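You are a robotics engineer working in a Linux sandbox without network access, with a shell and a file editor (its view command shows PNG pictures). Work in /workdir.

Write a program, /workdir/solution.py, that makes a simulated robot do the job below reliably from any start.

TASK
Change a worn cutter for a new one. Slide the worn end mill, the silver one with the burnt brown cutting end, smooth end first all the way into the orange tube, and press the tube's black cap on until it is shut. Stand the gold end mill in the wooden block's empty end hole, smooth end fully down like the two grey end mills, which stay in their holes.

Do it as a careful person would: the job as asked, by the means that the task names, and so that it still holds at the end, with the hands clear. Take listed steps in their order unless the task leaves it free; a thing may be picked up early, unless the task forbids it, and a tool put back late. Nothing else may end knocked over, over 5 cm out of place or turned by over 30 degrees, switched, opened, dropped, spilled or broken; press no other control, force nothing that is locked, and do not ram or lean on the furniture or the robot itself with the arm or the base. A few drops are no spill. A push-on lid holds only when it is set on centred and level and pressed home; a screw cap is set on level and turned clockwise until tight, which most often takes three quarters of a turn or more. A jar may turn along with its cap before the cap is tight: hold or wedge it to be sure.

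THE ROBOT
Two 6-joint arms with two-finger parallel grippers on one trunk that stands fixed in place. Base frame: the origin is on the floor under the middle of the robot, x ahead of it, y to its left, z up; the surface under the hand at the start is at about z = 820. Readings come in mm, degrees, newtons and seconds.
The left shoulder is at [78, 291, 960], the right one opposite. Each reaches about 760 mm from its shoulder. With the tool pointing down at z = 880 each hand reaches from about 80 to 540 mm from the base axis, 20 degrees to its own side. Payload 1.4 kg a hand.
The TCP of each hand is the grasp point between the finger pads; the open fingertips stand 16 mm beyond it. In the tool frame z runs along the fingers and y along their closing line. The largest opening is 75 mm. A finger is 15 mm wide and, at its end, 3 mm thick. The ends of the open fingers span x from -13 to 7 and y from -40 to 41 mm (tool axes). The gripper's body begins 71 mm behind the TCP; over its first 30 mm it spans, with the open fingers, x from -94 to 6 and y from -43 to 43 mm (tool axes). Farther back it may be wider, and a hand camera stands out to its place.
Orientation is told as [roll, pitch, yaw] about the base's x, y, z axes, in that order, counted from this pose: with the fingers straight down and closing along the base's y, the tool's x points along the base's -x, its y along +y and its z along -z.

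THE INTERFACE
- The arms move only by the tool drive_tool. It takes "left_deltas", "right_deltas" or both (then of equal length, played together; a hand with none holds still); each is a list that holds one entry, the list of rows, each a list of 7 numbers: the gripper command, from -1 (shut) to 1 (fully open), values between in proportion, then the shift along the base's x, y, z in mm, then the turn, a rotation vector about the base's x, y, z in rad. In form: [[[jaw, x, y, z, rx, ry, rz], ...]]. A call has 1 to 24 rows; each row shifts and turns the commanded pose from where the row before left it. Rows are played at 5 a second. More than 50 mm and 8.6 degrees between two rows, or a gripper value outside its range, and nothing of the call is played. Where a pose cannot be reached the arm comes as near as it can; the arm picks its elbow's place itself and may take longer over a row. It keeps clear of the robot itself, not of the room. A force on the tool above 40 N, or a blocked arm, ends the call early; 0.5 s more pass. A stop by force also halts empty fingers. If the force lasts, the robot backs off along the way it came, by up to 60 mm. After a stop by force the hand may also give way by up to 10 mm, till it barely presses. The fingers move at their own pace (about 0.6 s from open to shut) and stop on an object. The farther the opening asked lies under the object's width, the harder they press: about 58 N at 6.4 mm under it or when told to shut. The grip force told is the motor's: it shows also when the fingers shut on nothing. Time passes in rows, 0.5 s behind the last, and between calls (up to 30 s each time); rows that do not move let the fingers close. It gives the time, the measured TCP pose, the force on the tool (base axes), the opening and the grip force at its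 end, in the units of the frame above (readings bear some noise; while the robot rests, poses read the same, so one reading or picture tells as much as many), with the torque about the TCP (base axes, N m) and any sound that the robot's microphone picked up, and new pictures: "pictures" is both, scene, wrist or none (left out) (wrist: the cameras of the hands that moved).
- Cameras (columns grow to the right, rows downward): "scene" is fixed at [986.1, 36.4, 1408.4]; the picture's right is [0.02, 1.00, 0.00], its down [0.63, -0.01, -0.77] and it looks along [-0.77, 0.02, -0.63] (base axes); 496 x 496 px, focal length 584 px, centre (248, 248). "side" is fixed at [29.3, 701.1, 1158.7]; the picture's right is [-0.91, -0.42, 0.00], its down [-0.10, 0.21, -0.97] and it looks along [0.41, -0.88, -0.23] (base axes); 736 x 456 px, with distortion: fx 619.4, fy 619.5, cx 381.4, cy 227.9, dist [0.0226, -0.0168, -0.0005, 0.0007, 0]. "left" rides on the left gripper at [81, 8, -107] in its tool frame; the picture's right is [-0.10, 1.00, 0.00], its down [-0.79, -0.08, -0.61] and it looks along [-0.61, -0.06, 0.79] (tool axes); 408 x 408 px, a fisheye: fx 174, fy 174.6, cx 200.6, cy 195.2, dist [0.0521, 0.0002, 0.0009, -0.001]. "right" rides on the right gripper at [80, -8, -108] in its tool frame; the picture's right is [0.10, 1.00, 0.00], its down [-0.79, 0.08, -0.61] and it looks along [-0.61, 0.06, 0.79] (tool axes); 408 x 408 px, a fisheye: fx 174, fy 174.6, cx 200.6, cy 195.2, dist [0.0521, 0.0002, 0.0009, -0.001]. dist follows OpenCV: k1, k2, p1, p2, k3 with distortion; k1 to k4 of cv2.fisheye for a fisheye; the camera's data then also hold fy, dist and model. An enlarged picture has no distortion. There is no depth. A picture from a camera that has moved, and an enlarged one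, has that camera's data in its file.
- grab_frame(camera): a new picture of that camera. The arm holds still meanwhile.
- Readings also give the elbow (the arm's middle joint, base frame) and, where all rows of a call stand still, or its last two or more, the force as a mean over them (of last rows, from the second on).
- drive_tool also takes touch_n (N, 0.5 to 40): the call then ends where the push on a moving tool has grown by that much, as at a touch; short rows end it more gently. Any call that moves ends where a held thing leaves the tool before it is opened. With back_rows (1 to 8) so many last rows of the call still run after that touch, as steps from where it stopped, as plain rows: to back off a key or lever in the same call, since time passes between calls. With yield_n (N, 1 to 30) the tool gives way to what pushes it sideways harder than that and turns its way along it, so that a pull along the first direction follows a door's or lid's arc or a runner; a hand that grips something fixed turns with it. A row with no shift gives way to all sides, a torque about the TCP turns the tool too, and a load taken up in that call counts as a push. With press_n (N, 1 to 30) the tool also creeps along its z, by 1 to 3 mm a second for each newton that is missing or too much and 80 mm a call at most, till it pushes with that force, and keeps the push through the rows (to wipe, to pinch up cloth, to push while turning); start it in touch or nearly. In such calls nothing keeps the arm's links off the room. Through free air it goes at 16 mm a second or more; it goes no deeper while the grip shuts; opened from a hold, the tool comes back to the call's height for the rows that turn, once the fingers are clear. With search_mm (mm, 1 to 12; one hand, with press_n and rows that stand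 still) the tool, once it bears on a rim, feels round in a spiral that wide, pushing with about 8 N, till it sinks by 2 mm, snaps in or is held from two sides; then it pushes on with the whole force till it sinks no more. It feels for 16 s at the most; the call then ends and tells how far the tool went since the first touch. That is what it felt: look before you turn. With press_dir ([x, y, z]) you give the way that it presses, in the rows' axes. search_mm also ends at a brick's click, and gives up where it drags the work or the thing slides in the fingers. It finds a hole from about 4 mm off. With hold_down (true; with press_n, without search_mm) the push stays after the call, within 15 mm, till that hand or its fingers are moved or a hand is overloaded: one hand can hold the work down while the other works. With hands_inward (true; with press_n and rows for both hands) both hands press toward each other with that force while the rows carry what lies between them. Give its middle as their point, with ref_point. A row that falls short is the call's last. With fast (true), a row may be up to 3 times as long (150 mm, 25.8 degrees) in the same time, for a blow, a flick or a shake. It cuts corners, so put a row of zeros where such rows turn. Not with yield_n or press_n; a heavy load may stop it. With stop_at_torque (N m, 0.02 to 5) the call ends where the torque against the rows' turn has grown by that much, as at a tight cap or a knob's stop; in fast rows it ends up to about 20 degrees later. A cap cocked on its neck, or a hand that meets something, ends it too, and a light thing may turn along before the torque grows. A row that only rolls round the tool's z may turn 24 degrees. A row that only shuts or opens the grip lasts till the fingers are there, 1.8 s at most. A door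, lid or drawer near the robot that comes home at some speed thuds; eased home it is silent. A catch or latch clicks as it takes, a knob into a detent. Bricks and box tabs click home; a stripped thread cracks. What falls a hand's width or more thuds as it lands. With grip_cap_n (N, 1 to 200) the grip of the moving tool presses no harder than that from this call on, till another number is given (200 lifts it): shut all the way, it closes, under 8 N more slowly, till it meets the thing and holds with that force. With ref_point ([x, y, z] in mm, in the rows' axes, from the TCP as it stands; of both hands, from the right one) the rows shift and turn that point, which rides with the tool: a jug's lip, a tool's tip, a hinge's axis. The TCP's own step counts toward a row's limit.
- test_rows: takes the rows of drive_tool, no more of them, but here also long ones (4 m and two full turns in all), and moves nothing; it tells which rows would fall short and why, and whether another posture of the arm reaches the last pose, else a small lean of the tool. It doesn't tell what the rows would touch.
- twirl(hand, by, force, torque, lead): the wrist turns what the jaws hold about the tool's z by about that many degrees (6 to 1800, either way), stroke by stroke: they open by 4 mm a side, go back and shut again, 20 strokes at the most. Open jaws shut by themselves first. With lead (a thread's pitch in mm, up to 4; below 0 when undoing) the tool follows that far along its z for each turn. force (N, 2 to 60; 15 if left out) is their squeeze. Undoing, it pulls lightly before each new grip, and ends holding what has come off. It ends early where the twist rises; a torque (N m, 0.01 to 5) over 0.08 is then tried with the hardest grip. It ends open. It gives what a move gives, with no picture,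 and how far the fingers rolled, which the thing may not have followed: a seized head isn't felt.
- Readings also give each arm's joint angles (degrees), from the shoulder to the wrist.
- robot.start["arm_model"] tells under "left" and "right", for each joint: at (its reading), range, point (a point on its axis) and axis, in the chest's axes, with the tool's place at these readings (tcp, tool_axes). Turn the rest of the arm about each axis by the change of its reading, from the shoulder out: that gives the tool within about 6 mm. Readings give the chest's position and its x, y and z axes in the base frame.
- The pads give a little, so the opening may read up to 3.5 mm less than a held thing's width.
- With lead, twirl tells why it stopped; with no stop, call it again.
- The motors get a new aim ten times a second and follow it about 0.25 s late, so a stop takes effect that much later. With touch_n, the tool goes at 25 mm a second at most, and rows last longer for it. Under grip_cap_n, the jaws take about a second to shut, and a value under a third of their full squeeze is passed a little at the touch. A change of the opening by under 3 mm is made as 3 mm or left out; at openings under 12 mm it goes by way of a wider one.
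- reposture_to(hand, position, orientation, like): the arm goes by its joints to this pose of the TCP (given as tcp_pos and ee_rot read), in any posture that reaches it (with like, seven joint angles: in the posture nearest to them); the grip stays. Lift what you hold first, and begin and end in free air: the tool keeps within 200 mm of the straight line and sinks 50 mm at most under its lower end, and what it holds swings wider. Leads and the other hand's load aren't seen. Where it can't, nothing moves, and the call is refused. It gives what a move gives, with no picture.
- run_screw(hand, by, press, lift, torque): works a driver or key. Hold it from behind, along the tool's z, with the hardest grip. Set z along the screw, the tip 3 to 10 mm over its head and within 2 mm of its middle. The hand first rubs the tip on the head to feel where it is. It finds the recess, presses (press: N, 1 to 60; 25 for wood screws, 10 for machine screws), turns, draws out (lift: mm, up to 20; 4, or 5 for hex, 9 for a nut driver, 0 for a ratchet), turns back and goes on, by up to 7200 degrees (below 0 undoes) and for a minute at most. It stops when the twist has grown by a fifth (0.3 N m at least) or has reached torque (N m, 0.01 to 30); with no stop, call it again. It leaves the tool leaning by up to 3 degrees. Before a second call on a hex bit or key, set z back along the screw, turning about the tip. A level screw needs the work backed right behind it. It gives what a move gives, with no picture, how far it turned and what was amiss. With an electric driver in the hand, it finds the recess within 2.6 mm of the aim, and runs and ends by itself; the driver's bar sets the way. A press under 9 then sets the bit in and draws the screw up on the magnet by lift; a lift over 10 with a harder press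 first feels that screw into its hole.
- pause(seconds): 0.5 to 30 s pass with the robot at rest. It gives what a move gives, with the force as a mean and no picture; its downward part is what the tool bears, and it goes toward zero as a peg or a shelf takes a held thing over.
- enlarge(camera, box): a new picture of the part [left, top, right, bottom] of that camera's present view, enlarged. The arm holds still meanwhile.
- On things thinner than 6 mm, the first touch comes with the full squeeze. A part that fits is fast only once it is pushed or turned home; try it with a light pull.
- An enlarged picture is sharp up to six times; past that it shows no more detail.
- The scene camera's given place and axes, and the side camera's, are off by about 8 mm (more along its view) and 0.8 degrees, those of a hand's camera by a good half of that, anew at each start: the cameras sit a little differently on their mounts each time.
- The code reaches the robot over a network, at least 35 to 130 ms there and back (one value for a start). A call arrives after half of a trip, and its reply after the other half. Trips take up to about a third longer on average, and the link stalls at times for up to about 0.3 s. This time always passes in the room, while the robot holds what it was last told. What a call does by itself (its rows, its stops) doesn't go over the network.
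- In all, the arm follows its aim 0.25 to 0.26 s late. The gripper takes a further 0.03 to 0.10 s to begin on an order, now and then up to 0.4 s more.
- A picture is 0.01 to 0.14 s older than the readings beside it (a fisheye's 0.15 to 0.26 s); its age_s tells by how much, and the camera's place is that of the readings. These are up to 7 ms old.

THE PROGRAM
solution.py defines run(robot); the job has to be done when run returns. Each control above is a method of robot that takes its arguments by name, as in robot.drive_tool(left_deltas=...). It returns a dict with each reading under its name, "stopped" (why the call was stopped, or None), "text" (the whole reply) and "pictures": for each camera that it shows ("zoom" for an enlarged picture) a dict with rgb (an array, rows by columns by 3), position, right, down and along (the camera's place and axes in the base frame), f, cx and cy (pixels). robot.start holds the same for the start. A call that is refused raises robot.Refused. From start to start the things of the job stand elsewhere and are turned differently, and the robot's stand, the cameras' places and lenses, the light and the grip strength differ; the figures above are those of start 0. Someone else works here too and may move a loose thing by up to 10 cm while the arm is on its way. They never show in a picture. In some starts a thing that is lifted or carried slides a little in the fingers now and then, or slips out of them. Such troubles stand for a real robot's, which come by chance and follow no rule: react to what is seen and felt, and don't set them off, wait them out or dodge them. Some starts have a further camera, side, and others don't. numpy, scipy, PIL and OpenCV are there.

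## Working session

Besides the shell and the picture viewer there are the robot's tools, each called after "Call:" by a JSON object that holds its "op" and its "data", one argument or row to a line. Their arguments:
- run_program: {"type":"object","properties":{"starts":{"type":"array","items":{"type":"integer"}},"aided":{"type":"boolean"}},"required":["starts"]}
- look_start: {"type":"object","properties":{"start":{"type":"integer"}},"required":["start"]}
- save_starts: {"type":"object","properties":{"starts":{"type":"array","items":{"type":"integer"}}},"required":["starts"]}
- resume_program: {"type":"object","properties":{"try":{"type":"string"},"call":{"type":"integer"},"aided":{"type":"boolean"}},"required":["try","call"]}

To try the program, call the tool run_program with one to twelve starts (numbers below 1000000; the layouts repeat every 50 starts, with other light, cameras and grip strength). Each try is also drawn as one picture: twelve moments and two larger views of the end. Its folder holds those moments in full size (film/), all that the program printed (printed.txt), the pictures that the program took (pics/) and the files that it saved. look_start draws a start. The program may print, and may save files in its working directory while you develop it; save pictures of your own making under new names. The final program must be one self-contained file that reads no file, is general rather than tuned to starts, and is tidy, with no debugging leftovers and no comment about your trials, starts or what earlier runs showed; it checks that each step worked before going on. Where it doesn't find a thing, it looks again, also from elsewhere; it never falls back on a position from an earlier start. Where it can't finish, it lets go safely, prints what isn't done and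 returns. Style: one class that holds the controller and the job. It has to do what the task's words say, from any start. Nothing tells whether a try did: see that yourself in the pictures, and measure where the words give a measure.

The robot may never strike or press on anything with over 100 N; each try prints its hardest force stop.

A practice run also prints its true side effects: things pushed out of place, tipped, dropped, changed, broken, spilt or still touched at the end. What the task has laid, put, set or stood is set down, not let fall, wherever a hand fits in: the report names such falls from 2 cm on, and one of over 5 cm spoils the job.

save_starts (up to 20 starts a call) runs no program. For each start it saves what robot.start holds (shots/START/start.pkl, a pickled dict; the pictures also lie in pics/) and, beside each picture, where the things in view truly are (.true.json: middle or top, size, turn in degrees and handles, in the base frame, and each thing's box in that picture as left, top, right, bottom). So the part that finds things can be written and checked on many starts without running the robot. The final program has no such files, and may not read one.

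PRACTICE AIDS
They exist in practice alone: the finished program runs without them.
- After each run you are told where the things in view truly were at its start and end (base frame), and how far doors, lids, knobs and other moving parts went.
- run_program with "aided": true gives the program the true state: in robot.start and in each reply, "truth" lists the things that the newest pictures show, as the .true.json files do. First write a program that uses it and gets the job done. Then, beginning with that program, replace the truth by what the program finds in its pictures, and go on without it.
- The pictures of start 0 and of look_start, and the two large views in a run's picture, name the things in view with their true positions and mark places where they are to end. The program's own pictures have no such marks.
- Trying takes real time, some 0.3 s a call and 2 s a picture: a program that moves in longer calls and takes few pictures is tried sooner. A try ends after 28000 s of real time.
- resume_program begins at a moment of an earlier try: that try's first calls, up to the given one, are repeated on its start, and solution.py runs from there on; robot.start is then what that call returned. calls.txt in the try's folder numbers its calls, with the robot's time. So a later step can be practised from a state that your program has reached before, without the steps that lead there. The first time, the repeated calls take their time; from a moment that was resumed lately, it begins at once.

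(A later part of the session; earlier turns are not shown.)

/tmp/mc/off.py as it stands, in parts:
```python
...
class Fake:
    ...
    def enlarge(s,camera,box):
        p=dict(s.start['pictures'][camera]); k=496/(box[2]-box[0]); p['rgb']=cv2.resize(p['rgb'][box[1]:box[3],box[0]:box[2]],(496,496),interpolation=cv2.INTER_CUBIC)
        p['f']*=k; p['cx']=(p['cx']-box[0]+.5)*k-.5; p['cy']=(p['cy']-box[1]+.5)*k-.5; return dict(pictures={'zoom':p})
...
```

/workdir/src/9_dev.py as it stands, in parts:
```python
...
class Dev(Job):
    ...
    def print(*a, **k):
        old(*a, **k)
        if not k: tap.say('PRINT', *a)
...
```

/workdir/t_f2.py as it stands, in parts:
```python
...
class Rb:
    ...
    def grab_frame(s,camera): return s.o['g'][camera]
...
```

Call:
{"op": "run_program", "data": {
  "starts": [501,503,507,508,510,513,515,516,519,520,525,534]
}}

```text
start 501: the program ran to its end; ended at 509 s after 284 calls; force stops 0; side effects: none; picture: runs/042_start501/film.png
truly, at the start (base frame, mm): worn 12 mm end mill middle [343.0, 0.0, 826.0], turned -90.0 degrees; tube top [481.0, -77.0, 824.0], turned -151.0 degrees; end mill tube middle [481.0, -77.0, 866.0], turned -151.0 degrees; 12 mm end mill middle [459.0, 50.0, 826.0], turned -90.0 degrees; fourth block hole top [620.0, -37.0, 828.0], turned -90.0 degrees; tube cap middle [360.0, -90.0, 829.0], turned -90.0 degrees; tool holder middle [362.0, 403.0, 1087.0], turned -90.0 degrees; tool holder middle [449.0, 411.0, 1082.0], turned -90.0 degrees; 12 mm end mill middle [620.0, 77.0, 869.0], turned -90.0 degrees; collet nut middle [620.0, 220.0, 927.0], turned -90.0 degrees; 12 mm end mill middle [620.0, 1.0, 869.0], turned -50.0 degrees; collet chuck middle [620.0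, 220.0, 882.0], turned -90.0 degrees; end mill block middle [620.0, 20.0, 838.0], turned -90.0 degrees; collet middle [626.0, -240.0, 844.0], turned -90.0 degrees; tool holder middle [554.0, 417.0, 1090.0], turned -90.0 degrees
truly, at the end (base frame, mm): worn 12 mm end mill middle [479.0, -78.0, 865.0], turned 133.0 degrees; tube top [480.0, -78.0, 824.0], turned -151.0 degrees; end mill tube middle [480.0, -78.0, 866.0], turned -151.0 degrees; 12 mm end mill middle [620.0, -37.0, 869.0], turned 170.0 degrees; fourth block hole top [620.0, -37.0, 828.0], turned -90.0 degrees; tool holder middle [362.0, 403.0, 1087.0], turned -90.0 degrees; tool holder middle [449.0, 411.0, 1082.0], turned -90.0 degrees; tool holder middle [554.0, 417.0, 1090.0], turned -90.0 degrees
truly, parts that move: bench scale tare button slides from 0 (shut) to 2 (open) mm: -0 at the start, -0 to -0 on the way, -0 at the end
Done.

start 503: the program ran to its end; ended at 575 s after 326 calls; force stops 0; side effects: none; picture: runs/042_start503/film.png
truly, at the start (base frame, mm): worn 12 mm end mill middle [344.0, 100.0, 826.0], turned -90.0 degrees; tube top [398.0, -117.0, 824.0], turned -130.0 degrees; end mill tube middle [398.0, -117.0, 866.0], turned -130.0 degrees; 12 mm end mill middle [459.0, 150.0, 826.0], turned -90.0 degrees; fourth block hole top [620.0, 63.0, 828.0], turned -90.0 degrees; tube cap middle [360.0, 10.0, 829.0], turned -90.0 degrees; 12 mm end mill middle [620.0, 101.0, 869.0], turned -50.0 degrees; 12 mm end mill middle [620.0, 177.0, 869.0], turned -90.0 degrees; end mill block middle [620.0, 120.0, 838.0], turned -90.0 degrees; collet middle [626.0, -140.0, 844.0], turned -90.0 degrees; tool holder middle [362.0, 503.0, 1087.0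], turned -90.0 degrees; collet middle [626.0, -192.0, 844.0], turned -90.0 degrees; collet nut middle [620.0, 320.0, 927.0], turned -90.0 degrees; collet middle [626.0, -244.0, 844.0], turned -90.0 degrees; collet chuck middle [620.0, 320.0, 882.0], turned -90.0 degrees
truly, at the end (base frame, mm): worn 12 mm end mill middle [396.0, -118.0, 865.0], turned 133.0 degrees; tube top [397.0, -117.0, 824.0], turned -130.0 degrees; end mill tube middle [397.0, -117.0, 866.0], turned -130.0 degrees; 12 mm end mill middle [621.0, 64.0, 869.0], turned 98.0 degrees; fourth block hole top [620.0, 63.0, 828.0], turned -90.0 degrees; tool holder middle [362.0, 503.0, 1087.0], turned -90.0 degrees; tool holder middle [449.0, 511.0, 1082.0], turned -90.0 degrees; tube cap middle [397.0, -117.0, 906.0], turned -106.0 degrees; tool holder middle [554.0, 517.0, 1090.0], turned -90.0 degrees
truly, parts that move: bench scale tare button slides from 0 (shut) to 2 (open) mm: -0 at the start, -0 to -0 on the way, -0 at the end; measure button slides from 0 (shut) to 4 (open) mm: -0 at the start, -0 to -0 on the way, -0 at the end; runout button slides from 0 (shut) to 4 (open) mm: -0 at the start, -0 to -0 on the way, -0 at the end; cool button slides from 0 (shut) to 4 (open) mm: -0 at the start, -0 to -0 on the way, -0 at the end; main switch turns from 0 (shut) to 90 (open) degrees: 90 at the start, 90 to 90 on the way, 90 at the end; clamp switch turns from 0 (shut) to 90 (open) degrees: 0 at the start, 0 to 0 on the way, 0 at the end
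Done.

start 507: the program ran to its end; ended at 509 s after 286 calls; force stops 0; side effects: none; picture: runs/042_start507/film.png
truly, at the start (base frame, mm): worn 12 mm end mill middle [394.0, 50.0, 826.0], turned -90.0 degrees; tube top [501.0, 8.0, 824.0], turned 86.0 degrees; end mill tube middle [501.0, 8.0, 866.0], turned 86.0 degrees; 12 mm end mill middle [509.0, 100.0, 826.0], turned -90.0 degrees; fourth block hole top [670.0, 13.0, 828.0], turned -90.0 degrees; tube cap middle [410.0, -40.0, 829.0], turned -90.0 degrees; tool holder middle [412.0, 453.0, 1087.0], turned -90.0 degrees; tool holder middle [499.0, 461.0, 1082.0], turned -90.0 degrees; 12 mm end mill middle [670.0, 127.0, 869.0], turned -90.0 degrees
truly, at the end (base frame, mm): worn 12 mm end mill middle [498.0, 8.0, 865.0], turned 139.0 degrees; tube top [500.0, 9.0, 824.0], turned 86.0 degrees; end mill tube middle [500.0, 9.0, 866.0], turned 86.0 degrees; 12 mm end mill middle [670.0, 12.0, 869.0], turned 122.0 degrees; fourth block hole top [670.0, 13.0, 828.0], turned -90.0 degrees; tool holder middle [412.0, 453.0, 1087.0], turned -90.0 degrees; tool holder middle [499.0, 461.0, 1082.0], turned -90.0 degrees; tool holder middle [604.0, 467.0, 1090.0], turned -90.0 degrees
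truly, parts that move: bench scale tare button slides from 0 (shut) to 2 (open) mm: -0 at the start, -0 to -0 on the way, -0 at the end
Setback: the fingers have lost the gold.
Done.

start 508: the program ran to its end; ended at 443 s after 262 calls; force stops 0; side effects: none; picture: runs/042_start508/film.png
truly, at the start (base frame, mm): worn 12 mm end mill middle [394.0, 50.0, 826.0], turned -90.0 degrees; tube top [409.0, -94.0, 824.0], turned 73.0 degrees; end mill tube middle [409.0, -94.0, 866.0], turned 73.0 degrees; 12 mm end mill middle [508.0, 100.0, 826.0], turned -90.0 degrees; fourth block hole top [670.0, 13.0, 828.0], turned -90.0 degrees; tube cap middle [410.0, -40.0, 829.0], turned -90.0 degrees; tool holder middle [412.0, 453.0, 1087.0], turned -90.0 degrees; tool holder middle [499.0, 461.0, 1082.0], turned -90.0 degrees; 12 mm end mill middle [670.0, 127.0, 869.0], turned -90.0 degrees
truly, at the end (base frame, mm): worn 12 mm end mill middle [408.0, -91.0, 865.0], turned 60.0 degrees; tube top [408.0, -92.0, 824.0], turned 73.0 degrees; end mill tube middle [408.0, -92.0, 866.0], turned 73.0 degrees; 12 mm end mill middle [671.0, 14.0, 869.0], turned 154.0 degrees; fourth block hole top [670.0, 13.0, 828.0], turned -90.0 degrees; tool holder middle [412.0, 453.0, 1087.0], turned -90.0 degrees; tool holder middle [499.0, 461.0, 1082.0], turned -90.0 degrees; tube cap middle [408.0, -92.0, 906.0], turned -64.0 degrees; tool holder middle [604.0, 467.0, 1090.0], turned -90.0 degrees
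truly, parts that move: bench scale tare button slides from 0 (shut) to 2 (open) mm: -0 at the start, -0 to -0 on the way, -0 at the end; measure button slides from 0 (shut) to 4 (open) mm: -0 at the start, -0 to -0 on the way, -0 at the end; main switch turns from 0 (shut) to 90 (open) degrees: 90 at the start, 90 to 90 on the way, 90 at the end
Done.

start 510: the program ran to its end; ended at 768 s after 410 calls; force stops 0; side effects: none; picture: runs/042_start510/film.png
truly, at the start (base frame, mm): worn 12 mm end mill middle [394.0, 50.0, 826.0], turned -90.0 degrees; tube top [403.0, -98.0, 824.0], turned 93.0 degrees; end mill tube middle [403.0, -98.0, 866.0], turned 93.0 degrees; 12 mm end mill middle [509.0, 100.0, 826.0], turned -90.0 degrees; fourth block hole top [670.0, 13.0, 828.0], turned -90.0 degrees; tool holder middle [412.0, 454.0, 1087.0], turned -90.0 degrees; tool holder middle [499.0, 461.0, 1082.0], turned -90.0 degrees; tube cap middle [410.0, -40.0, 829.0], turned -90.0 degrees; tool holder middle [604.0, 467.0, 1090.0], turned -90.0 degrees; collet middle [676.0, -190.0, 844.0], turned -90.0 degrees; collet middle [676.0, -242.0, 844.0], turned -90.0 degrees; collet nut middle [670.0, 270.0, 927.0], turned -90.0 degrees; collet middle [676.0, -294.0, 844.0], turned -90.0 degrees
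truly, at the end (base frame, mm): worn 12 mm end mill middle [401.0, -96.0, 865.0], turned 164.0 degrees; tube top [402.0, -96.0, 824.0], turned 93.0 degrees; end mill tube middle [402.0, -96.0, 866.0], turned 93.0 degrees; 12 mm end mill middle [670.0, 12.0, 869.0], turned -55.0 degrees; fourth block hole top [670.0, 13.0, 828.0], turned -90.0 degrees; tool holder middle [412.0, 454.0, 1087.0], turned -90.0 degrees; tool holder middle [499.0, 461.0, 1082.0], turned -90.0 degrees; tube cap middle [402.0, -96.0, 906.0], turned -59.0 degrees; tool holder middle [604.0, 467.0, 1090.0], turned -90.0 degrees
truly, parts that move: bench scale tare button slides from 0 (shut) to 2 (open) mm: -0 at the start, -0 to -0 on the way, -0 at the end; measure button slides from 0 (shut) to 4 (open) mm: -0 at the start, -0 to -0 on the way, -0 at the end; main switch turns from 0 (shut) to 90 (open) degrees: 90 at the start, 90 to 90 on the way, 90 at the end
Setback: the fingers have lost the worn.
Setback: the fingers have lost the gold.
Done.

start 513: the program ran to its end; ended at 617 s after 339 calls; force stops 0; side effects: none; picture: runs/042_start513/film.png
truly, at the start (base frame, mm): worn 12 mm end mill middle [394.0, 50.0, 826.0], turned -90.0 degrees; tube top [419.0, 8.0, 824.0], turned 25.0 degrees; end mill tube middle [419.0, 8.0, 866.0], turned 25.0 degrees; 12 mm end mill middle [509.0, 100.0, 826.0], turned -90.0 degrees; fourth block hole top [670.0, 13.0, 828.0], turned -90.0 degrees; tube cap middle [410.0, -40.0, 829.0], turned -90.0 degrees; tool holder middle [412.0, 453.0, 1087.0], turned -90.0 degrees; tool holder middle [499.0, 461.0, 1082.0], turned -90.0 degrees; collet nut middle [670.0, 270.0, 927.0], turned -90.0 degrees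; 12 mm end mill middle [670.0, 127.0, 869.0], turned -90.0 degrees; 12 mm end mill middle [670.0, 51.0, 869.0], turned -50.0 degrees; collet chuck middle [670.0, 270.0, 882.0], turned -90.0 degrees; end mill block middle [670.0, 70.0, 838.0], turned -90.0 degrees; tool holder middle [604.0, 467.0, 1090.0], turned -90.0 degrees
truly, at the end (base frame, mm): worn 12 mm end mill middle [414.0, 6.0, 865.0], turned -2.0 degrees; tube top [417.0, 6.0, 824.0], turned 25.0 degrees; end mill tube middle [417.0, 6.0, 866.0], turned 25.0 degrees; 12 mm end mill middle [670.0, 14.0, 869.0], turned -22.0 degrees; fourth block hole top [670.0, 13.0, 828.0], turned -90.0 degrees; tool holder middle [412.0, 453.0, 1087.0], turned -90.0 degrees; tool holder middle [499.0, 461.0, 1082.0], turned -90.0 degrees; tool holder middle [604.0, 467.0, 1090.0], turned -90.0 degrees
truly, parts that move: bench scale tare button slides from 0 (shut) to 2 (open) mm: -0 at the start, -0 to -0 on the way, -0 at the end
Setback: the fingers have lost the worn.
Setback: the fingers have lost the gold.
Done.

start 515: the program ran to its end; ended at 1515 s after 626 calls; force stops 0; side effects: tube tipped; tube was pushed out of place; picture: runs/042_start515/film.png
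truly, at the start (base frame, mm): worn 12 mm end mill middle [344.0, 100.0, 826.0], turned -90.0 degrees; tube top [430.0, 3.0, 824.0], turned 74.0 degrees; end mill tube middle [430.0, 3.0, 866.0], turned 74.0 degrees; 12 mm end mill middle [458.0, 150.0, 826.0], turned -90.0 degrees; fourth block hole top [620.0, 63.0, 828.0], turned -90.0 degrees; tube cap middle [360.0, 10.0, 829.0], turned -90.0 degrees; tool holder middle [362.0, 503.0, 1087.0], turned -90.0 degrees; 12 mm end mill middle [620.0, 177.0, 869.0], turned -90.0 degrees; 12 mm end mill middle [620.0, 101.0, 869.0], turned -50.0 degrees; collet nut middle [620.0, 320.0, 927.0], turned -90.0 degrees; end mill block middle [620.0, 120.0, 838.0], turned -90.0 degrees; tool holder middle [449.0, 511.0, 1082.0], turned -90.0 degrees; collet chuck middle [620.0, 320.0, 882.0], turned -90.0 degrees; collet middle [626.0, -140.0, 844.0], turned -90.0 degrees; collet middle [626.0, -192.0, 844.0], turned -90.0 degrees; tool holder middle [554.0, 517.0, 1090.0], turned -90.0 degrees
truly, at the end (base frame, mm): worn 12 mm end mill middle [472.0, 84.0, 829.0], turned -157.0 degrees; tube top [491.0, 40.0, 832.0], turned 24.0 degrees; end mill tube middle [474.0, 79.0, 832.0], turned 24.0 degrees; 12 mm end mill middle [458.0, 150.0, 826.0], turned -90.0 degrees; fourth block hole top [620.0, 63.0, 828.0], turned -90.0 degrees; tool holder middle [362.0, 503.0, 1087.0], turned -90.0 degrees; tool holder middle [449.0, 511.0, 1082.0], turned -90.0 degrees; tool holder middle [554.0, 517.0, 1090.0], turned -90.0 degrees
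truly, parts that move: bench scale tare button slides from 0 (shut) to 2 (open) mm: -0 at the start, -0 to -0 on the way, -0 at the end; measure button slides from 0 (shut) to 4 (open) mm: -0 at the start, -0 to -0 on the way, -0 at the end; main switch turns from 0 (shut) to 90 (open) degrees: 90 at the start, 90 to 90 on the way, 90 at the end
Setback: the tube is not where it was.
Setback: not found on the bench: tube.
Setback: not found on the bench: tube.
Setback: not found on the bench: tube.
Setback: not found on the bench: tube.
Setback: not found on the bench: tube.
Setback: not found on the bench: tube.
Setback: not found on the bench: tube.
Setback: not found on the bench: tube.
Setback: not found on the bench: tube.
Not done: stowing the worn end mill in the tube; shutting the tube; standing the gold end mill in the block.

start 516: the program ran to its end; ended at 511 s after 283 calls; force stops 0; side effects: none; picture: runs/042_start516/film.png
truly, at the start (base frame, mm): worn 12 mm end mill middle [344.0, 50.0, 826.0], turned -90.0 degrees; tube top [427.0, -185.0, 824.0], turned 89.0 degrees; end mill tube middle [427.0, -185.0, 866.0], turned 89.0 degrees; 12 mm end mill middle [459.0, 100.0, 826.0], turned -90.0 degrees; fourth block hole top [620.0, 13.0, 828.0], turned -90.0 degrees; tube cap middle [360.0, -40.0, 829.0], turned -90.0 degrees; collet middle [626.0, -190.0, 844.0], turned -90.0 degrees; tool holder middle [362.0, 453.0, 1087.0], turned -90.0 degrees; 12 mm end mill middle [620.0, 51.0, 869.0], turned -50.0 degrees; 12 mm end mill middle [620.0, 127.0, 869.0], turned -90.0 degrees; collet middle [626.0, -242.0, 844.0], turned -90.0 degrees; end mill block middle [620.0, 70.0, 838.0], turned -90.0 degrees; collet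 middle [626.0, -294.0, 844.0], turned -90.0 degrees; collet nut middle [620.0, 270.0, 927.0], turned -90.0 degrees; collet tray middle [650.0, -240.0, 829.0], turned -88.0 degrees; tool holder middle [449.0, 461.0, 1082.0], turned -90.0 degrees
truly, at the end (base frame, mm): worn 12 mm end mill middle [424.0, -186.0, 865.0], turned 123.0 degrees; tube top [427.0, -185.0, 824.0], turned 89.0 degrees; end mill tube middle [426.0, -185.0, 866.0], turned 89.0 degrees; 12 mm end mill middle [619.0, 12.0, 869.0], turned 158.0 degrees; fourth block hole top [620.0, 13.0, 828.0], turned -90.0 degrees; tool holder middle [362.0, 453.0, 1087.0], turned -90.0 degrees; tool holder middle [449.0, 461.0, 1082.0], turned -90.0 degrees; tube cap middle [426.0, -185.0, 906.0], turned -117.0 degrees; tool holder middle [554.0, 467.0, 1090.0], turned -90.0 degrees
truly, parts that move: main switch turns from 0 (shut) to 90 (open) degrees: 90 at the start, 90 to 90 on the way, 90 at the end; measure button slides from 0 (shut) to 4 (open) mm: -0 at the start, -0 to -0 on the way, -0 at the end; runout button slides from 0 (shut) to 4 (open) mm: -0 at the start, -0 to -0 on the way, -0 at the end; bench scale tare button slides from 0 (shut) to 2 (open) mm: -0 at the start, -0 to -0 on the way, -0 at the end; clamp switch turns from 0 (shut) to 90 (open) degrees: 0 at the start, 0 to 0 on the way, 0 at the end
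Done.

start 519: the program ran to its end; ended at 470 s after 276 calls; force stops 0; side effects: none; picture: runs/042_start519/film.png
truly, at the start (base frame, mm): worn 12 mm end mill middle [393.0, 0.0, 826.0], turned -90.0 degrees; tube top [458.0, -174.0, 824.0], turned 130.0 degrees; end mill tube middle [458.0, -174.0, 866.0], turned 130.0 degrees; 12 mm end mill middle [509.0, 50.0, 826.0], turned -90.0 degrees; fourth block hole top [670.0, -37.0, 828.0], turned -90.0 degrees; tube cap middle [410.0, -90.0, 829.0], turned -90.0 degrees; tool holder middle [412.0, 403.0, 1087.0], turned -90.0 degrees; tool holder middle [499.0, 411.0, 1082.0], turned -90.0 degrees; 12 mm end mill middle [670.0, 77.0, 869.0], turned -90.0 degrees; collet middle [676.0, -240.0, 844.0], turned -90.0 degrees; collet nut middle [670.0, 220.0, 927.0], turned -90.0 degrees; 12 mm end mill middle [670.0, 1.0, 869.0], turned -50.0 degrees; collet middle [676.0, -292.0, 844.0], turned -90.0 degrees; end mill block middle [670.0, 20.0, 838.0], turned -90.0 degrees
truly, at the end (base frame, mm): worn 12 mm end mill middle [456.0, -173.0, 865.0], turned 65.0 degrees; tube top [457.0, -175.0, 824.0], turned 130.0 degrees; end mill tube middle [457.0, -175.0, 866.0], turned 130.0 degrees; 12 mm end mill middle [670.0, -37.0, 869.0], turned 126.0 degrees; fourth block hole top [670.0, -37.0, 828.0], turned -90.0 degrees; tool holder middle [412.0, 403.0, 1087.0], turned -90.0 degrees; tool holder middle [499.0, 411.0, 1082.0], turned -90.0 degrees; tube cap middle [457.0, -174.0, 906.0], turned -87.0 degrees; tool holder middle [604.0, 417.0, 1090.0], turned -90.0 degrees
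truly, parts that move: bench scale tare button slides from 0 (shut) to 2 (open) mm: -0 at the start, -0 to -0 on the way, -0 at the end
Done.

start 520: the program ran to its end; ended at 440 s after 258 calls; force stops 0; side effects: none; picture: runs/042_start520/film.png
truly, at the start (base frame, mm): worn 12 mm end mill middle [394.0, 100.0, 826.0], turned -90.0 degrees; tube top [400.0, 63.0, 824.0], turned -32.0 degrees; end mill tube middle [400.0, 63.0, 866.0], turned -32.0 degrees; 12 mm end mill middle [509.0, 150.0, 826.0], turned -90.0 degrees; fourth block hole top [670.0, 63.0, 828.0], turned -90.0 degrees; tube cap middle [410.0, 10.0, 829.0], turned -90.0 degrees; tool holder middle [412.0, 503.0, 1087.0], turned -90.0 degrees; tool holder middle [499.0, 511.0, 1082.0], turned -90.0 degrees; 12 mm end mill middle [670.0, 177.0, 869.0], turned -90.0 degrees; collet nut middle [670.0, 320.0, 927.0], turned -90.0 degrees; 12 mm end mill middle [670.0, 101.0, 869.0], turned -50.0 degrees; end mill block middle [670.0, 120.0, 838.0], turned -90.0 degrees; collet chuck middle [670.0, 320.0, 882.0], turned -90.0 degrees
truly, at the end (base frame, mm): worn 12 mm end mill middle [400.0, 64.0, 865.0], turned 70.0 degrees; tube top [400.0, 62.0, 824.0], turned -32.0 degrees; end mill tube middle [400.0, 62.0, 866.0], turned -32.0 degrees; 12 mm end mill middle [670.0, 63.0, 869.0], turned 103.0 degrees; fourth block hole top [670.0, 63.0, 828.0], turned -90.0 degrees; tool holder middle [412.0, 503.0, 1087.0], turned -90.0 degrees; tool holder middle [499.0, 511.0, 1082.0], turned -90.0 degrees; tube cap middle [400.0, 62.0, 906.0], turned -116.0 degrees; tool holder middle [604.0, 517.0, 1090.0], turned -90.0 degrees
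truly, parts that move: bench scale tare button slides from 0 (shut) to 2 (open) mm: -0 at the start, -0 to -0 on the way, -0 at the end
Done.

start 525: the program ran to its end; ended at 702 s after 397 calls; force stops 0; side effects: none; picture: runs/042_start525/film.png
truly, at the start (base frame, mm): worn 12 mm end mill middle [394.0, 100.0, 826.0], turned -90.0 degrees; tube top [380.0, 66.0, 824.0], turned -86.0 degrees; end mill tube middle [380.0, 66.0, 866.0], turned -86.0 degrees; 12 mm end mill middle [508.0, 150.0, 826.0], turned -90.0 degrees; fourth block hole top [670.0, 63.0, 828.0], turned -90.0 degrees; collet middle [676.0, -244.0, 844.0], turned -90.0 degrees; tool holder middle [412.0, 503.0, 1087.0], turned -90.0 degrees; collet middle [676.0, -192.0, 844.0], turned -90.0 degrees; tube cap middle [410.0, 10.0, 829.0], turned -90.0 degrees; collet middle [676.0, -140.0, 844.0], turned -90.0 degrees; collet tray middle [700.0, -190.0, 829.0], turned -88.0 degrees; tool holder middle [499.0, 511.0, 1082.0], turned -90.0 degrees; measure button middle [675.0, -485.0, 901.0], slid to -0.0 (shut 0.0, open 4.0); runout button middle [675.0, -540.0, 901.0], slid to -0.0 (shut 0.0, open 4.0); collet middle [726.0, -140.0, 844.0], turned -90.0 degrees; collet nut middle [670.0, 320.0, 927.0], turned -90.0 degrees
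truly, at the end (base frame, mm): worn 12 mm end mill middle [378.0, 66.0, 865.0], turned 68.0 degrees; tube top [380.0, 67.0, 824.0], turned -86.0 degrees; end mill tube middle [380.0, 67.0, 866.0], turned -86.0 degrees; 12 mm end mill middle [672.0, 64.0, 869.0], turned 75.0 degrees; fourth block hole top [670.0, 63.0, 828.0], turned -90.0 degrees; tool holder middle [412.0, 503.0, 1087.0], turned -90.0 degrees; tool holder middle [499.0, 511.0, 1082.0], turned -90.0 degrees; tube cap middle [380.0, 67.0, 906.0], turned -62.0 degrees
truly, parts that move: measure button slides from 0 (shut) to 4 (open) mm: -0 at the start, -0 to -0 on the way, -0 at the end; runout button slides from 0 (shut) to 4 (open) mm: -0 at the start, -0 to -0 on the way, -0 at the end; cool button slides from 0 (shut) to 4 (open) mm: -0 at the start, -0 to -0 on the way, -0 at the end; bench scale tare button slides from 0 (shut) to 2 (open) mm: -0 at the start, -0 to -0 on the way, -0 at the end
Setback: the cap has shifted in the fingers.
Setback: the fingers have lost the gold.
Done.

start 534: the program ran to its end; ended at 512 s after 293 calls; force stops 0; side effects: none; picture: runs/042_start534/film.png
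truly, at the start (base frame, mm): worn 12 mm end mill middle [344.0, 50.0, 826.0], turned -90.0 degrees; tube top [445.0, 38.0, 824.0], turned 48.0 degrees; end mill tube middle [445.0, 38.0, 866.0], turned 48.0 degrees; 12 mm end mill middle [459.0, 100.0, 826.0], turned -90.0 degrees; fourth block hole top [620.0, 13.0, 828.0], turned -90.0 degrees; tube cap middle [360.0, -40.0, 829.0], turned -90.0 degrees; tool holder middle [362.0, 453.0, 1087.0], turned -90.0 degrees; 12 mm end mill middle [620.0, 51.0, 869.0], turned -50.0 degrees; 12 mm end mill middle [620.0, 127.0, 869.0], turned -90.0 degrees; collet middle [626.0, -190.0, 844.0], turned -90.0 degrees; tool holder middle [449.0, 461.0, 1082.0], turned -90.0 degrees; end mill block middle [620.0, 70.0, 838.0], turned -90.0 degrees; collet nut middle [620.0, 270.0, 927.0], turned -90.0 degrees; collet middle [626.0, -242.0, 844.0], turned -90.0 degrees; collet chuck middle [620.0, 270.0, 882.0], turned -90.0 degrees
truly, at the end (base frame, mm): worn 12 mm end mill middle [442.0, 37.0, 865.0], turned 147.0 degrees; tube top [444.0, 39.0, 824.0], turned 48.0 degrees; end mill tube middle [444.0, 39.0, 866.0], turned 48.0 degrees; 12 mm end mill middle [620.0, 13.0, 869.0], turned 123.0 degrees; fourth block hole top [620.0, 13.0, 828.0], turned -90.0 degrees; tube cap middle [443.0, 39.0, 906.0], turned -80.0 degrees; 12 mm end mill middle [620.0, 127.0, 869.0], turned -90.0 degrees; tool holder middle [362.0, 453.0, 1087.0], turned -90.0 degrees; 12 mm end mill middle [620.0, 51.0, 869.0], turned -50.0 degrees; collet nut middle [620.0, 270.0, 927.0], turned -90.0 degrees; end mill block middle [620.0, 70.0, 838.0], turned -90.0 degrees; collet chuck middle [620.0, 270.0, 882.0], turned -90.0 degrees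; tool holder middle [449.0, 461.0, 1082.0], turned -90.0 degrees; tool holder middle [554.0, 467.0, 1090.0], turned -90.0 degrees
truly, parts that move: bench scale tare button slides from 0 (shut) to 2 (open) mm: -0 at the start, -0 to -0 on the way, -0 at the end; measure button slides from 0 (shut) to 4 (open) mm: -0 at the start, -0 to -0 on the way, -0 at the end; runout button slides from 0 (shut) to 4 (open) mm: -0 at the start, -0 to -0 on the way, -0 at the end; main switch turns from 0 (shut) to 90 (open) degrees: 90 at the start, 90 to 90 on the way, 90 at the end
Setback: the fingers have lost the gold.
Done.
```

```bash
cd /workdir && ls runs/042_start515/pics | sed -n 1,48p | grep png | tr '\n' ' '; sed -n 86,116p runs/042_start515/calls.txt | cut -c1-150
```

```text
000_left.png 000_right.png 000_scene.png 000_side.png 001_scene.png 002_left.png 003_right.png 012_scene.png 013_zoom.png 014_zoom.png 015_zoom.png 016_zoom.png 017_zoom.png 023_zoom.png 024_scene.png 026_left.png 029_left.png 037_zoom.png 038_scene.png 040_right.png 043_right.png 050_scene.png 051_left.png 055_zoom.png 86 178.8 s drive_tool
87 181.1 s drive_tool
88 183.1 s drive_tool
89 183.2 s grab_frame
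90 183.8 s grab_frame
91 186.5 s drive_tool
92 189.7 s drive_tool
93 191.4 s drive_tool
94 192.8 s drive_tool
95 194.0 s drive_tool
96 195.8 s drive_tool
97 197.9 s drive_tool
98 198.0 s grab_frame
99 204.2 s drive_tool
100 207.9 s drive_tool
101 208.7 s reposture_to
102 214.1 s drive_tool
103 216.5 s drive_tool
104 216.6 s grab_frame
105 217.3 s grab_frame
106 219.9 s drive_tool
107 223.1 s drive_tool
108 223.1 s enlarge
109 225.4 s drive_tool
110 226.8 s drive_tool
111 226.8 s enlarge
112 229.1 s drive_tool
113 230.9 s drive_tool
114 233.1 s drive_tool
115 233.1 s enlarge
116 238.7 s drive_tool
```

```bash
cd /workdir && ls runs/042_start515/pics | grep png | sed -n 24,66p | tr '\n' ' '; echo; sed -n 116,160p runs/042_start515/calls.txt | awk '{printf "%s:%s:%s ",$1,$2,substr($4,1,4)}'
```

```text
055_zoom.png 057_zoom.png 070_left.png 080_scene.png 081_right.png 084_zoom.png 087_scene.png 088_zoom.png 097_scene.png 098_left.png 103_zoom.png 105_zoom.png 111_scene.png 112_left.png 121_left.png 128_scene.png 129_right.png 132_zoom.png 135_zoom.png 140_zoom.png 146_scene.png 147_left.png 148_right.png 149_zoom.png 152_zoom.png 153_zoom.png 154_zoom.png 159_zoom.png 160_zoom.png 161_zoom.png 182_left.png 186_scene.png 189_left.png 195_right.png 200_left.png 207_right.png 214_left.png 219_right.png 225_left.png 230_right.png 236_left.png 242_right.png 245_scene.png 
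116:238.7:driv 117:240.4:driv 118:245.8:driv 119:247.6:driv 120:247.7:grab 121:248.3:grab 122:249.0:grab 123:249.6:enla 124:250.9:driv 125:254.1:driv 126:254.2:enla 127:254.2:enla 128:254.3:enla 129:258.0:driv 130:261.2:driv 131:264.4:driv 132:264.4:enla 133:264.5:enla 134:264.6:enla 135:266.1:driv 136:267.1:driv 137:268.1:driv 138:269.0:driv 139:270.0:driv 140:271.0:driv 141:271.9:driv 142:272.9:driv 143:276.9:driv 144:277.9:driv 145:278.9:driv 146:279.8:driv 147:281.0:driv 148:283.2:driv 149:284.6:driv 150:289.9:driv 151:290.6:repo 152:295.8:driv 153:295.9:grab 154:301.9:driv 155:305.5:driv 156:306.3:repo 157:306.4:grab 158:312.6:driv 159:314.0:driv 160:314.0:grab 
```

```bash
cd /workdir && cp solution.py old/solution_v7.py && cat > solution.py <<'E'
import numpy as np, cv2
def run(robot):
    r=robot.start
    print({k:r[k] for k in ('right_tcp_pos','right_ee_rot','right_grip_width','right_wrist_force') if k in r})
    ims=[]
    for cam in ('left','right'):
        g=robot.grab_frame(camera=cam); p=g['pictures'][cam]
        if cam=='left':
            for t in g['truth']:
                if t['name'] in('end mill tube','worn 12 mm end mill'): print(t['name'],t['centre'],t.get('tilt'))
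        v=np.array([430,3,890.])-p['position']; c=np.array([v@p['right'],v@p['down'],v@p['along']]); th=np.arctan2(np.hypot(*c[:2]),c[2]); uv=np.array([p['cx'],p['cy']])+p['f']*th*(1+.052*th*th)*c[:2]/np.hypot(*c[:2])
        u,w=np.clip(uv,55,352).astype(int).tolist()
        ims.append(robot.enlarge(camera=cam,box=[u-55,w-55,u+55,w+55])['pictures']['zoom']['rgb'])
    cv2.imwrite('probe.png',np.hstack([cv2.resize(i,(330,330)) for i in ims])[...,::-1])
E
```

```text
(no output)
```

Call:
{"op": "resume_program", "data": {
  "try": "042_start515",
  "call": 143,
  "aided": true
}}

```text
start 515: the program ran to its end; ended at 277 s after 4 calls; force stops 0; side effects: worn mill is still touched; tube is still touched; picture: runs/043_start515/film.png
truly, at the start (base frame, mm): worn 12 mm end mill middle [344.0, 100.0, 826.0], turned -90.0 degrees; tube top [430.0, 3.0, 824.0], turned 74.0 degrees; end mill tube middle [430.0, 3.0, 866.0], turned 74.0 degrees; 12 mm end mill middle [458.0, 150.0, 826.0], turned -90.0 degrees; fourth block hole top [620.0, 63.0, 828.0], turned -90.0 degrees; tube cap middle [360.0, 10.0, 829.0], turned -90.0 degrees; tool holder middle [362.0, 503.0, 1087.0], turned -90.0 degrees; 12 mm end mill middle [620.0, 177.0, 869.0], turned -90.0 degrees; 12 mm end mill middle [620.0, 101.0, 869.0], turned -50.0 degrees; collet nut middle [620.0, 320.0, 927.0], turned -90.0 degrees; end mill block middle [620.0, 120.0, 838.0], turned -90.0 degrees; tool holder middle [449.0, 511.0, 1082.0], turned -90.0 degrees; collet chuck middle [620.0, 320.0, 882.0], turned -90.0 degrees; collet middle [626.0, -140.0, 844.0], turned -90.0 degrees; collet middle [626.0, -192.0, 844.0], turned -90.0 degrees; tool holder middle [554.0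, 517.0, 1090.0], turned -90.0 degrees
truly, at the end (base frame, mm): worn 12 mm end mill middle [429.0, 2.0, 887.0], turned -127.0 degrees; tube top [430.0, 3.0, 824.0], turned 74.0 degrees; end mill tube middle [430.0, 3.0, 866.0], turned 74.0 degrees; 12 mm end mill middle [458.0, 150.0, 826.0], turned -90.0 degrees; fourth block hole top [620.0, 63.0, 828.0], turned -90.0 degrees; tube cap middle [360.0, 10.0, 829.0], turned -90.0 degrees; 12 mm end mill middle [620.0, 101.0, 869.0], turned -50.0 degrees; end mill block middle [620.0, 120.0, 838.0], turned -90.0 degrees; collet middle [626.0, -140.0, 844.0], turned -90.0 degrees; 12 mm end mill middle [620.0, 177.0, 869.0], turned -90.0 degrees; collet middle [626.0, -192.0, 844.0], turned -90.0 degrees; collet middle [676.0, -140.0, 844.0], turned -90.0 degrees; collet tray middle [650.0, -190.0, 829.0], turned -88.0 degrees; collet nut middle [620.0, 320.0, 927.0], turned -90.0 degrees; collet middle [626.0, -244.0, 844.0], turned -90.0 degrees; tool holder middle [362.0, 503.0, 1087.0], turned -90.0 degrees
truly, parts that move: measure button slides from 0 (shut) to 4 (open) mm: -0 at the start, -0 to -0 on the way, -0 at the end; runout button slides from 0 (shut) to 4 (open) mm: -0 at the start, -0 to -0 on the way, -0 at the end; cool button slides from 0 (shut) to 4 (open) mm: -0 at the start, -0 to -0 on the way, -0 at the end; main switch turns from 0 (shut) to 90 (open) degrees: 90 at the start, 90 to 90 on the way, 90 at the end
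{'right_tcp_pos': [431.4, -14.8, 906.8], 'right_ee_rot': [3.0, -49.4, 33.1], 'right_grip_width': 10.9, 'right_wrist_force': [-0.7, 0.5, 0.6]}
worn 12 mm end mill [429.0, 2.0, 887.0] 0
end mill tube [430.0, 3.0, 866.0] 0
```

Call:
{"op": "resume_program", "data": {
  "try": "042_start515",
  "call": 146,
  "aided": true
}}

```text
start 515: the program ran to its end; ended at 280 s after 4 calls; force stops 0; side effects: worn mill is still touched; tube is still touched; picture: runs/044_start515/film.png
truly, at the start (base frame, mm): worn 12 mm end mill middle [344.0, 100.0, 826.0], turned -90.0 degrees; tube top [430.0, 3.0, 824.0], turned 74.0 degrees; end mill tube middle [430.0, 3.0, 866.0], turned 74.0 degrees; 12 mm end mill middle [458.0, 150.0, 826.0], turned -90.0 degrees; fourth block hole top [620.0, 63.0, 828.0], turned -90.0 degrees; tube cap middle [360.0, 10.0, 829.0], turned -90.0 degrees; tool holder middle [362.0, 503.0, 1087.0], turned -90.0 degrees; 12 mm end mill middle [620.0, 177.0, 869.0], turned -90.0 degrees; 12 mm end mill middle [620.0, 101.0, 869.0], turned -50.0 degrees; collet nut middle [620.0, 320.0, 927.0], turned -90.0 degrees; end mill block middle [620.0, 120.0, 838.0], turned -90.0 degrees; tool holder middle [449.0, 511.0, 1082.0], turned -90.0 degrees; collet chuck middle [620.0, 320.0, 882.0], turned -90.0 degrees; collet middle [626.0, -140.0, 844.0], turned -90.0 degrees; collet middle [626.0, -192.0, 844.0], turned -90.0 degrees; tool holder middle [554.0, 517.0, 1090.0], turned -90.0 degrees
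truly, at the end (base frame, mm): worn 12 mm end mill middle [429.0, 1.0, 886.0], turned -127.0 degrees; tube top [430.0, 3.0, 824.0], turned 74.0 degrees; end mill tube middle [430.0, 3.0, 866.0], turned 74.0 degrees; 12 mm end mill middle [458.0, 150.0, 826.0], turned -90.0 degrees; fourth block hole top [620.0, 63.0, 828.0], turned -90.0 degrees; tube cap middle [360.0, 10.0, 829.0], turned -90.0 degrees; 12 mm end mill middle [620.0, 101.0, 869.0], turned -50.0 degrees; end mill block middle [620.0, 120.0, 838.0], turned -90.0 degrees; collet middle [626.0, -140.0, 844.0], turned -90.0 degrees; 12 mm end mill middle [620.0, 177.0, 869.0], turned -90.0 degrees; collet middle [626.0, -192.0, 844.0], turned -90.0 degrees; collet middle [676.0, -140.0, 844.0], turned -90.0 degrees; collet tray middle [650.0, -190.0, 829.0], turned -88.0 degrees; collet nut middle [620.0, 320.0, 927.0], turned -90.0 degrees; collet middle [626.0, -244.0, 844.0], turned -90.0 degrees; tool holder middle [362.0, 503.0, 1087.0], turned -90.0 degrees
{'right_tcp_pos': [430.3, -15.3, 906.2], 'right_ee_rot': [2.9, -49.0, 33.1], 'right_grip_width': 10.9, 'right_wrist_force': [-0.2, -0.9, 0.7]}
worn 12 mm end mill [429.0, 1.0, 886.0] 0
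end mill tube [430.0, 3.0, 866.0] 0
```

Call:
{"op": "resume_program", "data": {
  "try": "042_start515",
  "call": 147,
  "aided": true
}}

```text
start 515: the program ran to its end; ended at 281 s after 4 calls; force stops 0; side effects: tube tipped; tube was pushed out of place; picture: runs/045_start515/film.png
truly, at the start (base frame, mm): worn 12 mm end mill middle [344.0, 100.0, 826.0], turned -90.0 degrees; tube top [430.0, 3.0, 824.0], turned 74.0 degrees; end mill tube middle [430.0, 3.0, 866.0], turned 74.0 degrees; 12 mm end mill middle [458.0, 150.0, 826.0], turned -90.0 degrees; fourth block hole top [620.0, 63.0, 828.0], turned -90.0 degrees; tube cap middle [360.0, 10.0, 829.0], turned -90.0 degrees; tool holder middle [362.0, 503.0, 1087.0], turned -90.0 degrees; 12 mm end mill middle [620.0, 177.0, 869.0], turned -90.0 degrees; 12 mm end mill middle [620.0, 101.0, 869.0], turned -50.0 degrees; collet nut middle [620.0, 320.0, 927.0], turned -90.0 degrees; end mill block middle [620.0, 120.0, 838.0], turned -90.0 degrees; tool holder middle [449.0, 511.0, 1082.0], turned -90.0 degrees; collet chuck middle [620.0, 320.0, 882.0], turned -90.0 degrees; collet middle [626.0, -140.0, 844.0], turned -90.0 degrees; collet middle [626.0, -192.0, 844.0], turned -90.0 degrees; tool holder middle [554.0, 517.0, 1090.0], turned -90.0 degrees
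truly, at the end (base frame, mm): worn 12 mm end mill middle [473.0, 84.0, 829.0], turned -157.0 degrees; tube top [491.0, 40.0, 832.0], turned 24.0 degrees; end mill tube middle [475.0, 79.0, 832.0], turned 24.0 degrees; 12 mm end mill middle [458.0, 150.0, 826.0], turned -90.0 degrees; fourth block hole top [620.0, 63.0, 828.0], turned -90.0 degrees; tube cap middle [360.0, 10.0, 829.0], turned -90.0 degrees; 12 mm end mill middle [620.0, 101.0, 869.0], turned -50.0 degrees; end mill block middle [620.0, 120.0, 838.0], turned -90.0 degrees; collet middle [626.0, -140.0, 844.0], turned -90.0 degrees; 12 mm end mill middle [620.0, 177.0, 869.0], turned -90.0 degrees; collet middle [626.0, -192.0, 844.0], turned -90.0 degrees; collet middle [676.0, -140.0, 844.0], turned -90.0 degrees; collet tray middle [650.0, -190.0, 829.0], turned -88.0 degrees; collet nut middle [620.0, 320.0, 927.0], turned -90.0 degrees; collet middle [626.0, -244.0, 844.0], turned -90.0 degrees; tool holder middle [362.0, 503.0, 1087.0], turned -90.0 degrees
{'right_tcp_pos': [426.0, -18.5, 902.3], 'right_ee_rot': [2.7, -47.4, 33.2], 'right_grip_width': 14.8, 'right_wrist_force': [-1.2, -0.3, 0.4]}
worn 12 mm end mill [465.0, 81.0, 829.0] 90
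end mill tube [467.0, 76.0, 832.0] 90
```

```bash
cd /workdir && python -c "
import cv2,numpy as np
cv2.imwrite('a.png',np.hstack([cv2.imread(f'runs/04{k}_start515/probe.png') for k in (4,5)]))"; grep -h "  push" runs/041_start4[0-3]*/trace.txt | head -0; for d in runs/04[01]_start*; do awk '/DIP worn True/{f=1} f&&/ push /{n++; if(n==1||n==3) {s=$0; sub(/.* push /,"",s); sub(/ F .*/,"",s); printf "%s", s}} n==3{exit}' $d/trace.txt | tr -s ' '; echo -n "; "; done
```

```text
[-1.4 1.9 1.9][-2. 2. 0.5]; [-1.2 -1.7 2.1][-1. -2.6 1.6]; [-1.2 -0.3 1.2][-1.7 -0.2 0. ]; [-3.5 -2.3 2. ][-4.1 -2.6 1. ]; ; [-5.2 -1.5 1.4][-6.3 -1.5 0.5]; [-3.3 -2.1 1.2][-3.8 -2.3 0.3]; [-5.2 -2.4 1.3][-5.6 -2.6 0.4]; [-2.5 0.1 1. ][-2.9 -0.6 0.3]; [-4.2 1.3 2.2][-4.2 1.6 1.2]; [-2.4 -1.3 0.9][-2.9 -1.8 0.2]; [-4.2 -2.9 0.5][-5. -3.6 0. ]; [-5.4 -0.9 0.2][-5.3 -1.8 -0.3]; [-3.2 -1.6 1.7][-3.7 -2.4 1.2]; [-4.6 -2. 1.3][-4.8 -2.5 0.7]; [-4.5 -1.2 1. ][-4.8 -1.9 0.1]; [-4.3 -1.6 0.5][-4.2 -2.4 -0.6]; [-0.4 0.3 1.4][-0.2 1.1 0.4]; [-2.7 -2. 0.8][-3.3 -2.2 -0.3]; [-4. -0.2 1.6][-4.6 -0.8 0.9]; [-0.5 0.3 1.2][-1. 0.6 0.2]; [-3.9 -3.1 1.6][-5.2 -2.4 0.7]; [-0.8 -1.8 0.6][-1.6 -1.7 -0.6]; [-3.8 3.2 1.8][-4.4 3.4 0.7]; 
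```

View /workdir/a.png

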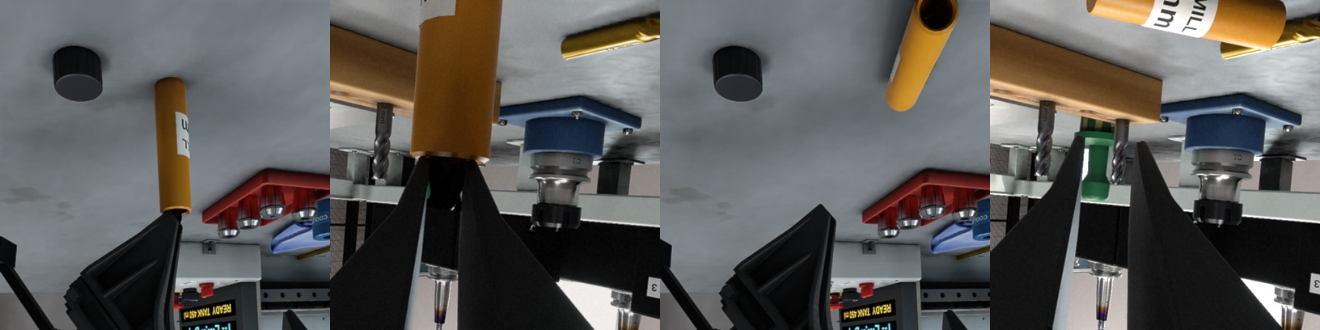

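```bash
cd /workdir && cat > probe_rel.py <<'E'
import numpy as np
MODE='@MODE@'
def run(robot):
    def show(tag):
        g=robot.grab_frame(camera='left')
        print(tag,[(t['centre'],t.get('tilt')) for t in g['truth'] if t['name'] in('end mill tube','worn 12 mm end mill')])
    def mv(w,d=(0,0,0),n=2,**k):
        r=robot.drive_tool(right_deltas=[[[w/37.5-1,*d,0,0,0]]+[[w/37.5-1,0,0,0,0,0,0]]*n],**k); print(r['right_tcp_pos'],r['right_ee_rot'],r['right_grip_width'],r['right_wrist_force']); return r
    exec(MODE.replace(';','\n'))
E
sed "s/@MODE@/robot.pause(seconds=1);mv(14.9,n=0,grip_cap_n=200);show(1);mv(14.9);show(2)/" probe_rel.py > solution.py
```

```text
(no output)
```

Call:
{"op": "resume_program", "data": {
  "try": "042_start515",
  "call": 146,
  "aided": true
}}

```text
start 515: the program ran to its end; ended at 284 s after 5 calls; force stops 0; side effects: tube is still touched; picture: runs/046_start515/film.png
truly, at the start (base frame, mm): worn 12 mm end mill middle [344.0, 100.0, 826.0], turned -90.0 degrees; tube top [430.0, 3.0, 824.0], turned 74.0 degrees; end mill tube middle [430.0, 3.0, 866.0], turned 74.0 degrees; 12 mm end mill middle [458.0, 150.0, 826.0], turned -90.0 degrees; fourth block hole top [620.0, 63.0, 828.0], turned -90.0 degrees; tube cap middle [360.0, 10.0, 829.0], turned -90.0 degrees; tool holder middle [362.0, 503.0, 1087.0], turned -90.0 degrees; 12 mm end mill middle [620.0, 177.0, 869.0], turned -90.0 degrees; 12 mm end mill middle [620.0, 101.0, 869.0], turned -50.0 degrees; collet nut middle [620.0, 320.0, 927.0], turned -90.0 degrees; end mill block middle [620.0, 120.0, 838.0], turned -90.0 degrees; tool holder middle [449.0, 511.0, 1082.0], turned -90.0 degrees; collet chuck middle [620.0, 320.0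, 882.0], turned -90.0 degrees; collet middle [626.0, -140.0, 844.0], turned -90.0 degrees; collet middle [626.0, -192.0, 844.0], turned -90.0 degrees; tool holder middle [554.0, 517.0, 1090.0], turned -90.0 degrees
truly, at the end (base frame, mm): worn 12 mm end mill middle [430.0, 3.0, 866.0], turned -127.0 degrees; tube top [430.0, 3.0, 824.0], turned 73.0 degrees; end mill tube middle [432.0, 4.0, 866.0], turned 73.0 degrees; 12 mm end mill middle [458.0, 150.0, 826.0], turned -90.0 degrees; fourth block hole top [620.0, 63.0, 828.0], turned -90.0 degrees; tube cap middle [360.0, 10.0, 829.0], turned -90.0 degrees; 12 mm end mill middle [620.0, 101.0, 869.0], turned -50.0 degrees; end mill block middle [620.0, 120.0, 838.0], turned -90.0 degrees; collet middle [626.0, -140.0, 844.0], turned -90.0 degrees; 12 mm end mill middle [620.0, 177.0, 869.0], turned -90.0 degrees; collet middle [626.0, -192.0, 844.0], turned -90.0 degrees; collet middle [676.0, -140.0, 844.0], turned -90.0 degrees; collet tray middle [650.0, -190.0, 829.0], turned -88.0 degrees; collet nut middle [620.0, 320.0, 927.0], turned -90.0 degrees; collet middle [626.0, -244.0, 844.0], turned -90.0 degrees; tool holder middle [362.0, 503.0, 1087.0], turned -90.0 degrees
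[426.1, -18.5, 902.4] [2.6, -47.5, 33.3] 14.8 [-0.2, -0.2, 0.9]
1 [([430.0, 3.0, 866.0], 2), ([432.0, 4.0, 866.0], 2)]
[426.0, -18.5, 902.3] [2.6, -47.4, 33.3] 14.8 [-0.4, -0.9, 0.6]
2 [([430.0, 3.0, 866.0], 2), ([432.0, 4.0, 866.0], 2)]
```

Call:
{"op": "resume_program", "data": {
  "try": "042_start515",
  "call": 143,
  "aided": true
}}

```text
start 515: the program ran to its end; ended at 281 s after 5 calls; force stops 0; side effects: none; picture: runs/047_start515/film.png
truly, at the start (base frame, mm): worn 12 mm end mill middle [344.0, 100.0, 826.0], turned -90.0 degrees; tube top [430.0, 3.0, 824.0], turned 74.0 degrees; end mill tube middle [430.0, 3.0, 866.0], turned 74.0 degrees; 12 mm end mill middle [458.0, 150.0, 826.0], turned -90.0 degrees; fourth block hole top [620.0, 63.0, 828.0], turned -90.0 degrees; tube cap middle [360.0, 10.0, 829.0], turned -90.0 degrees; tool holder middle [362.0, 503.0, 1087.0], turned -90.0 degrees; 12 mm end mill middle [620.0, 177.0, 869.0], turned -90.0 degrees; 12 mm end mill middle [620.0, 101.0, 869.0], turned -50.0 degrees; collet nut middle [620.0, 320.0, 927.0], turned -90.0 degrees; end mill block middle [620.0, 120.0, 838.0], turned -90.0 degrees; tool holder middle [449.0, 511.0, 1082.0], turned -90.0 degrees; collet chuck middle [620.0, 320.0, 882.0], turned -90.0 degrees; collet middle [626.0, -140.0, 844.0], turned -90.0 degrees; collet middle [626.0, -192.0, 844.0], turned -90.0 degrees; tool holder middle [554.0, 517.0, 1090.0], turned -90.0 degrees
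truly, at the end (base frame, mm): worn 12 mm end mill middle [429.0, 1.0, 865.0], turned -127.0 degrees; tube top [430.0, 3.0, 824.0], turned 74.0 degrees; end mill tube middle [430.0, 3.0, 866.0], turned 74.0 degrees; 12 mm end mill middle [458.0, 150.0, 826.0], turned -90.0 degrees; fourth block hole top [620.0, 63.0, 828.0], turned -90.0 degrees; tube cap middle [360.0, 10.0, 829.0], turned -90.0 degrees; 12 mm end mill middle [620.0, 101.0, 869.0], turned -50.0 degrees; end mill block middle [620.0, 120.0, 838.0], turned -90.0 degrees; collet middle [626.0, -140.0, 844.0], turned -90.0 degrees; 12 mm end mill middle [620.0, 177.0, 869.0], turned -90.0 degrees; collet middle [626.0, -192.0, 844.0], turned -90.0 degrees; collet middle [676.0, -140.0, 844.0], turned -90.0 degrees; collet tray middle [650.0, -190.0, 829.0], turned -88.0 degrees; collet nut middle [620.0, 320.0, 927.0], turned -90.0 degrees; collet middle [626.0, -244.0, 844.0], turned -90.0 degrees; tool holder middle [362.0, 503.0, 1087.0], turned -90.0 degrees
[431.7, -14.2, 907.5] [3.0, -49.6, 33.2] 14.8 [-2.2, -1.4, 0.8]
1 [([429.0, 1.0, 865.0], 0), ([430.0, 3.0, 866.0], 0)]
[431.7, -14.1, 907.5] [3.0, -49.6, 33.2] 14.8 [-2.0, -1.7, 0.4]
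2 [([429.0, 1.0, 865.0], 0), ([430.0, 3.0, 866.0], 0)]
```

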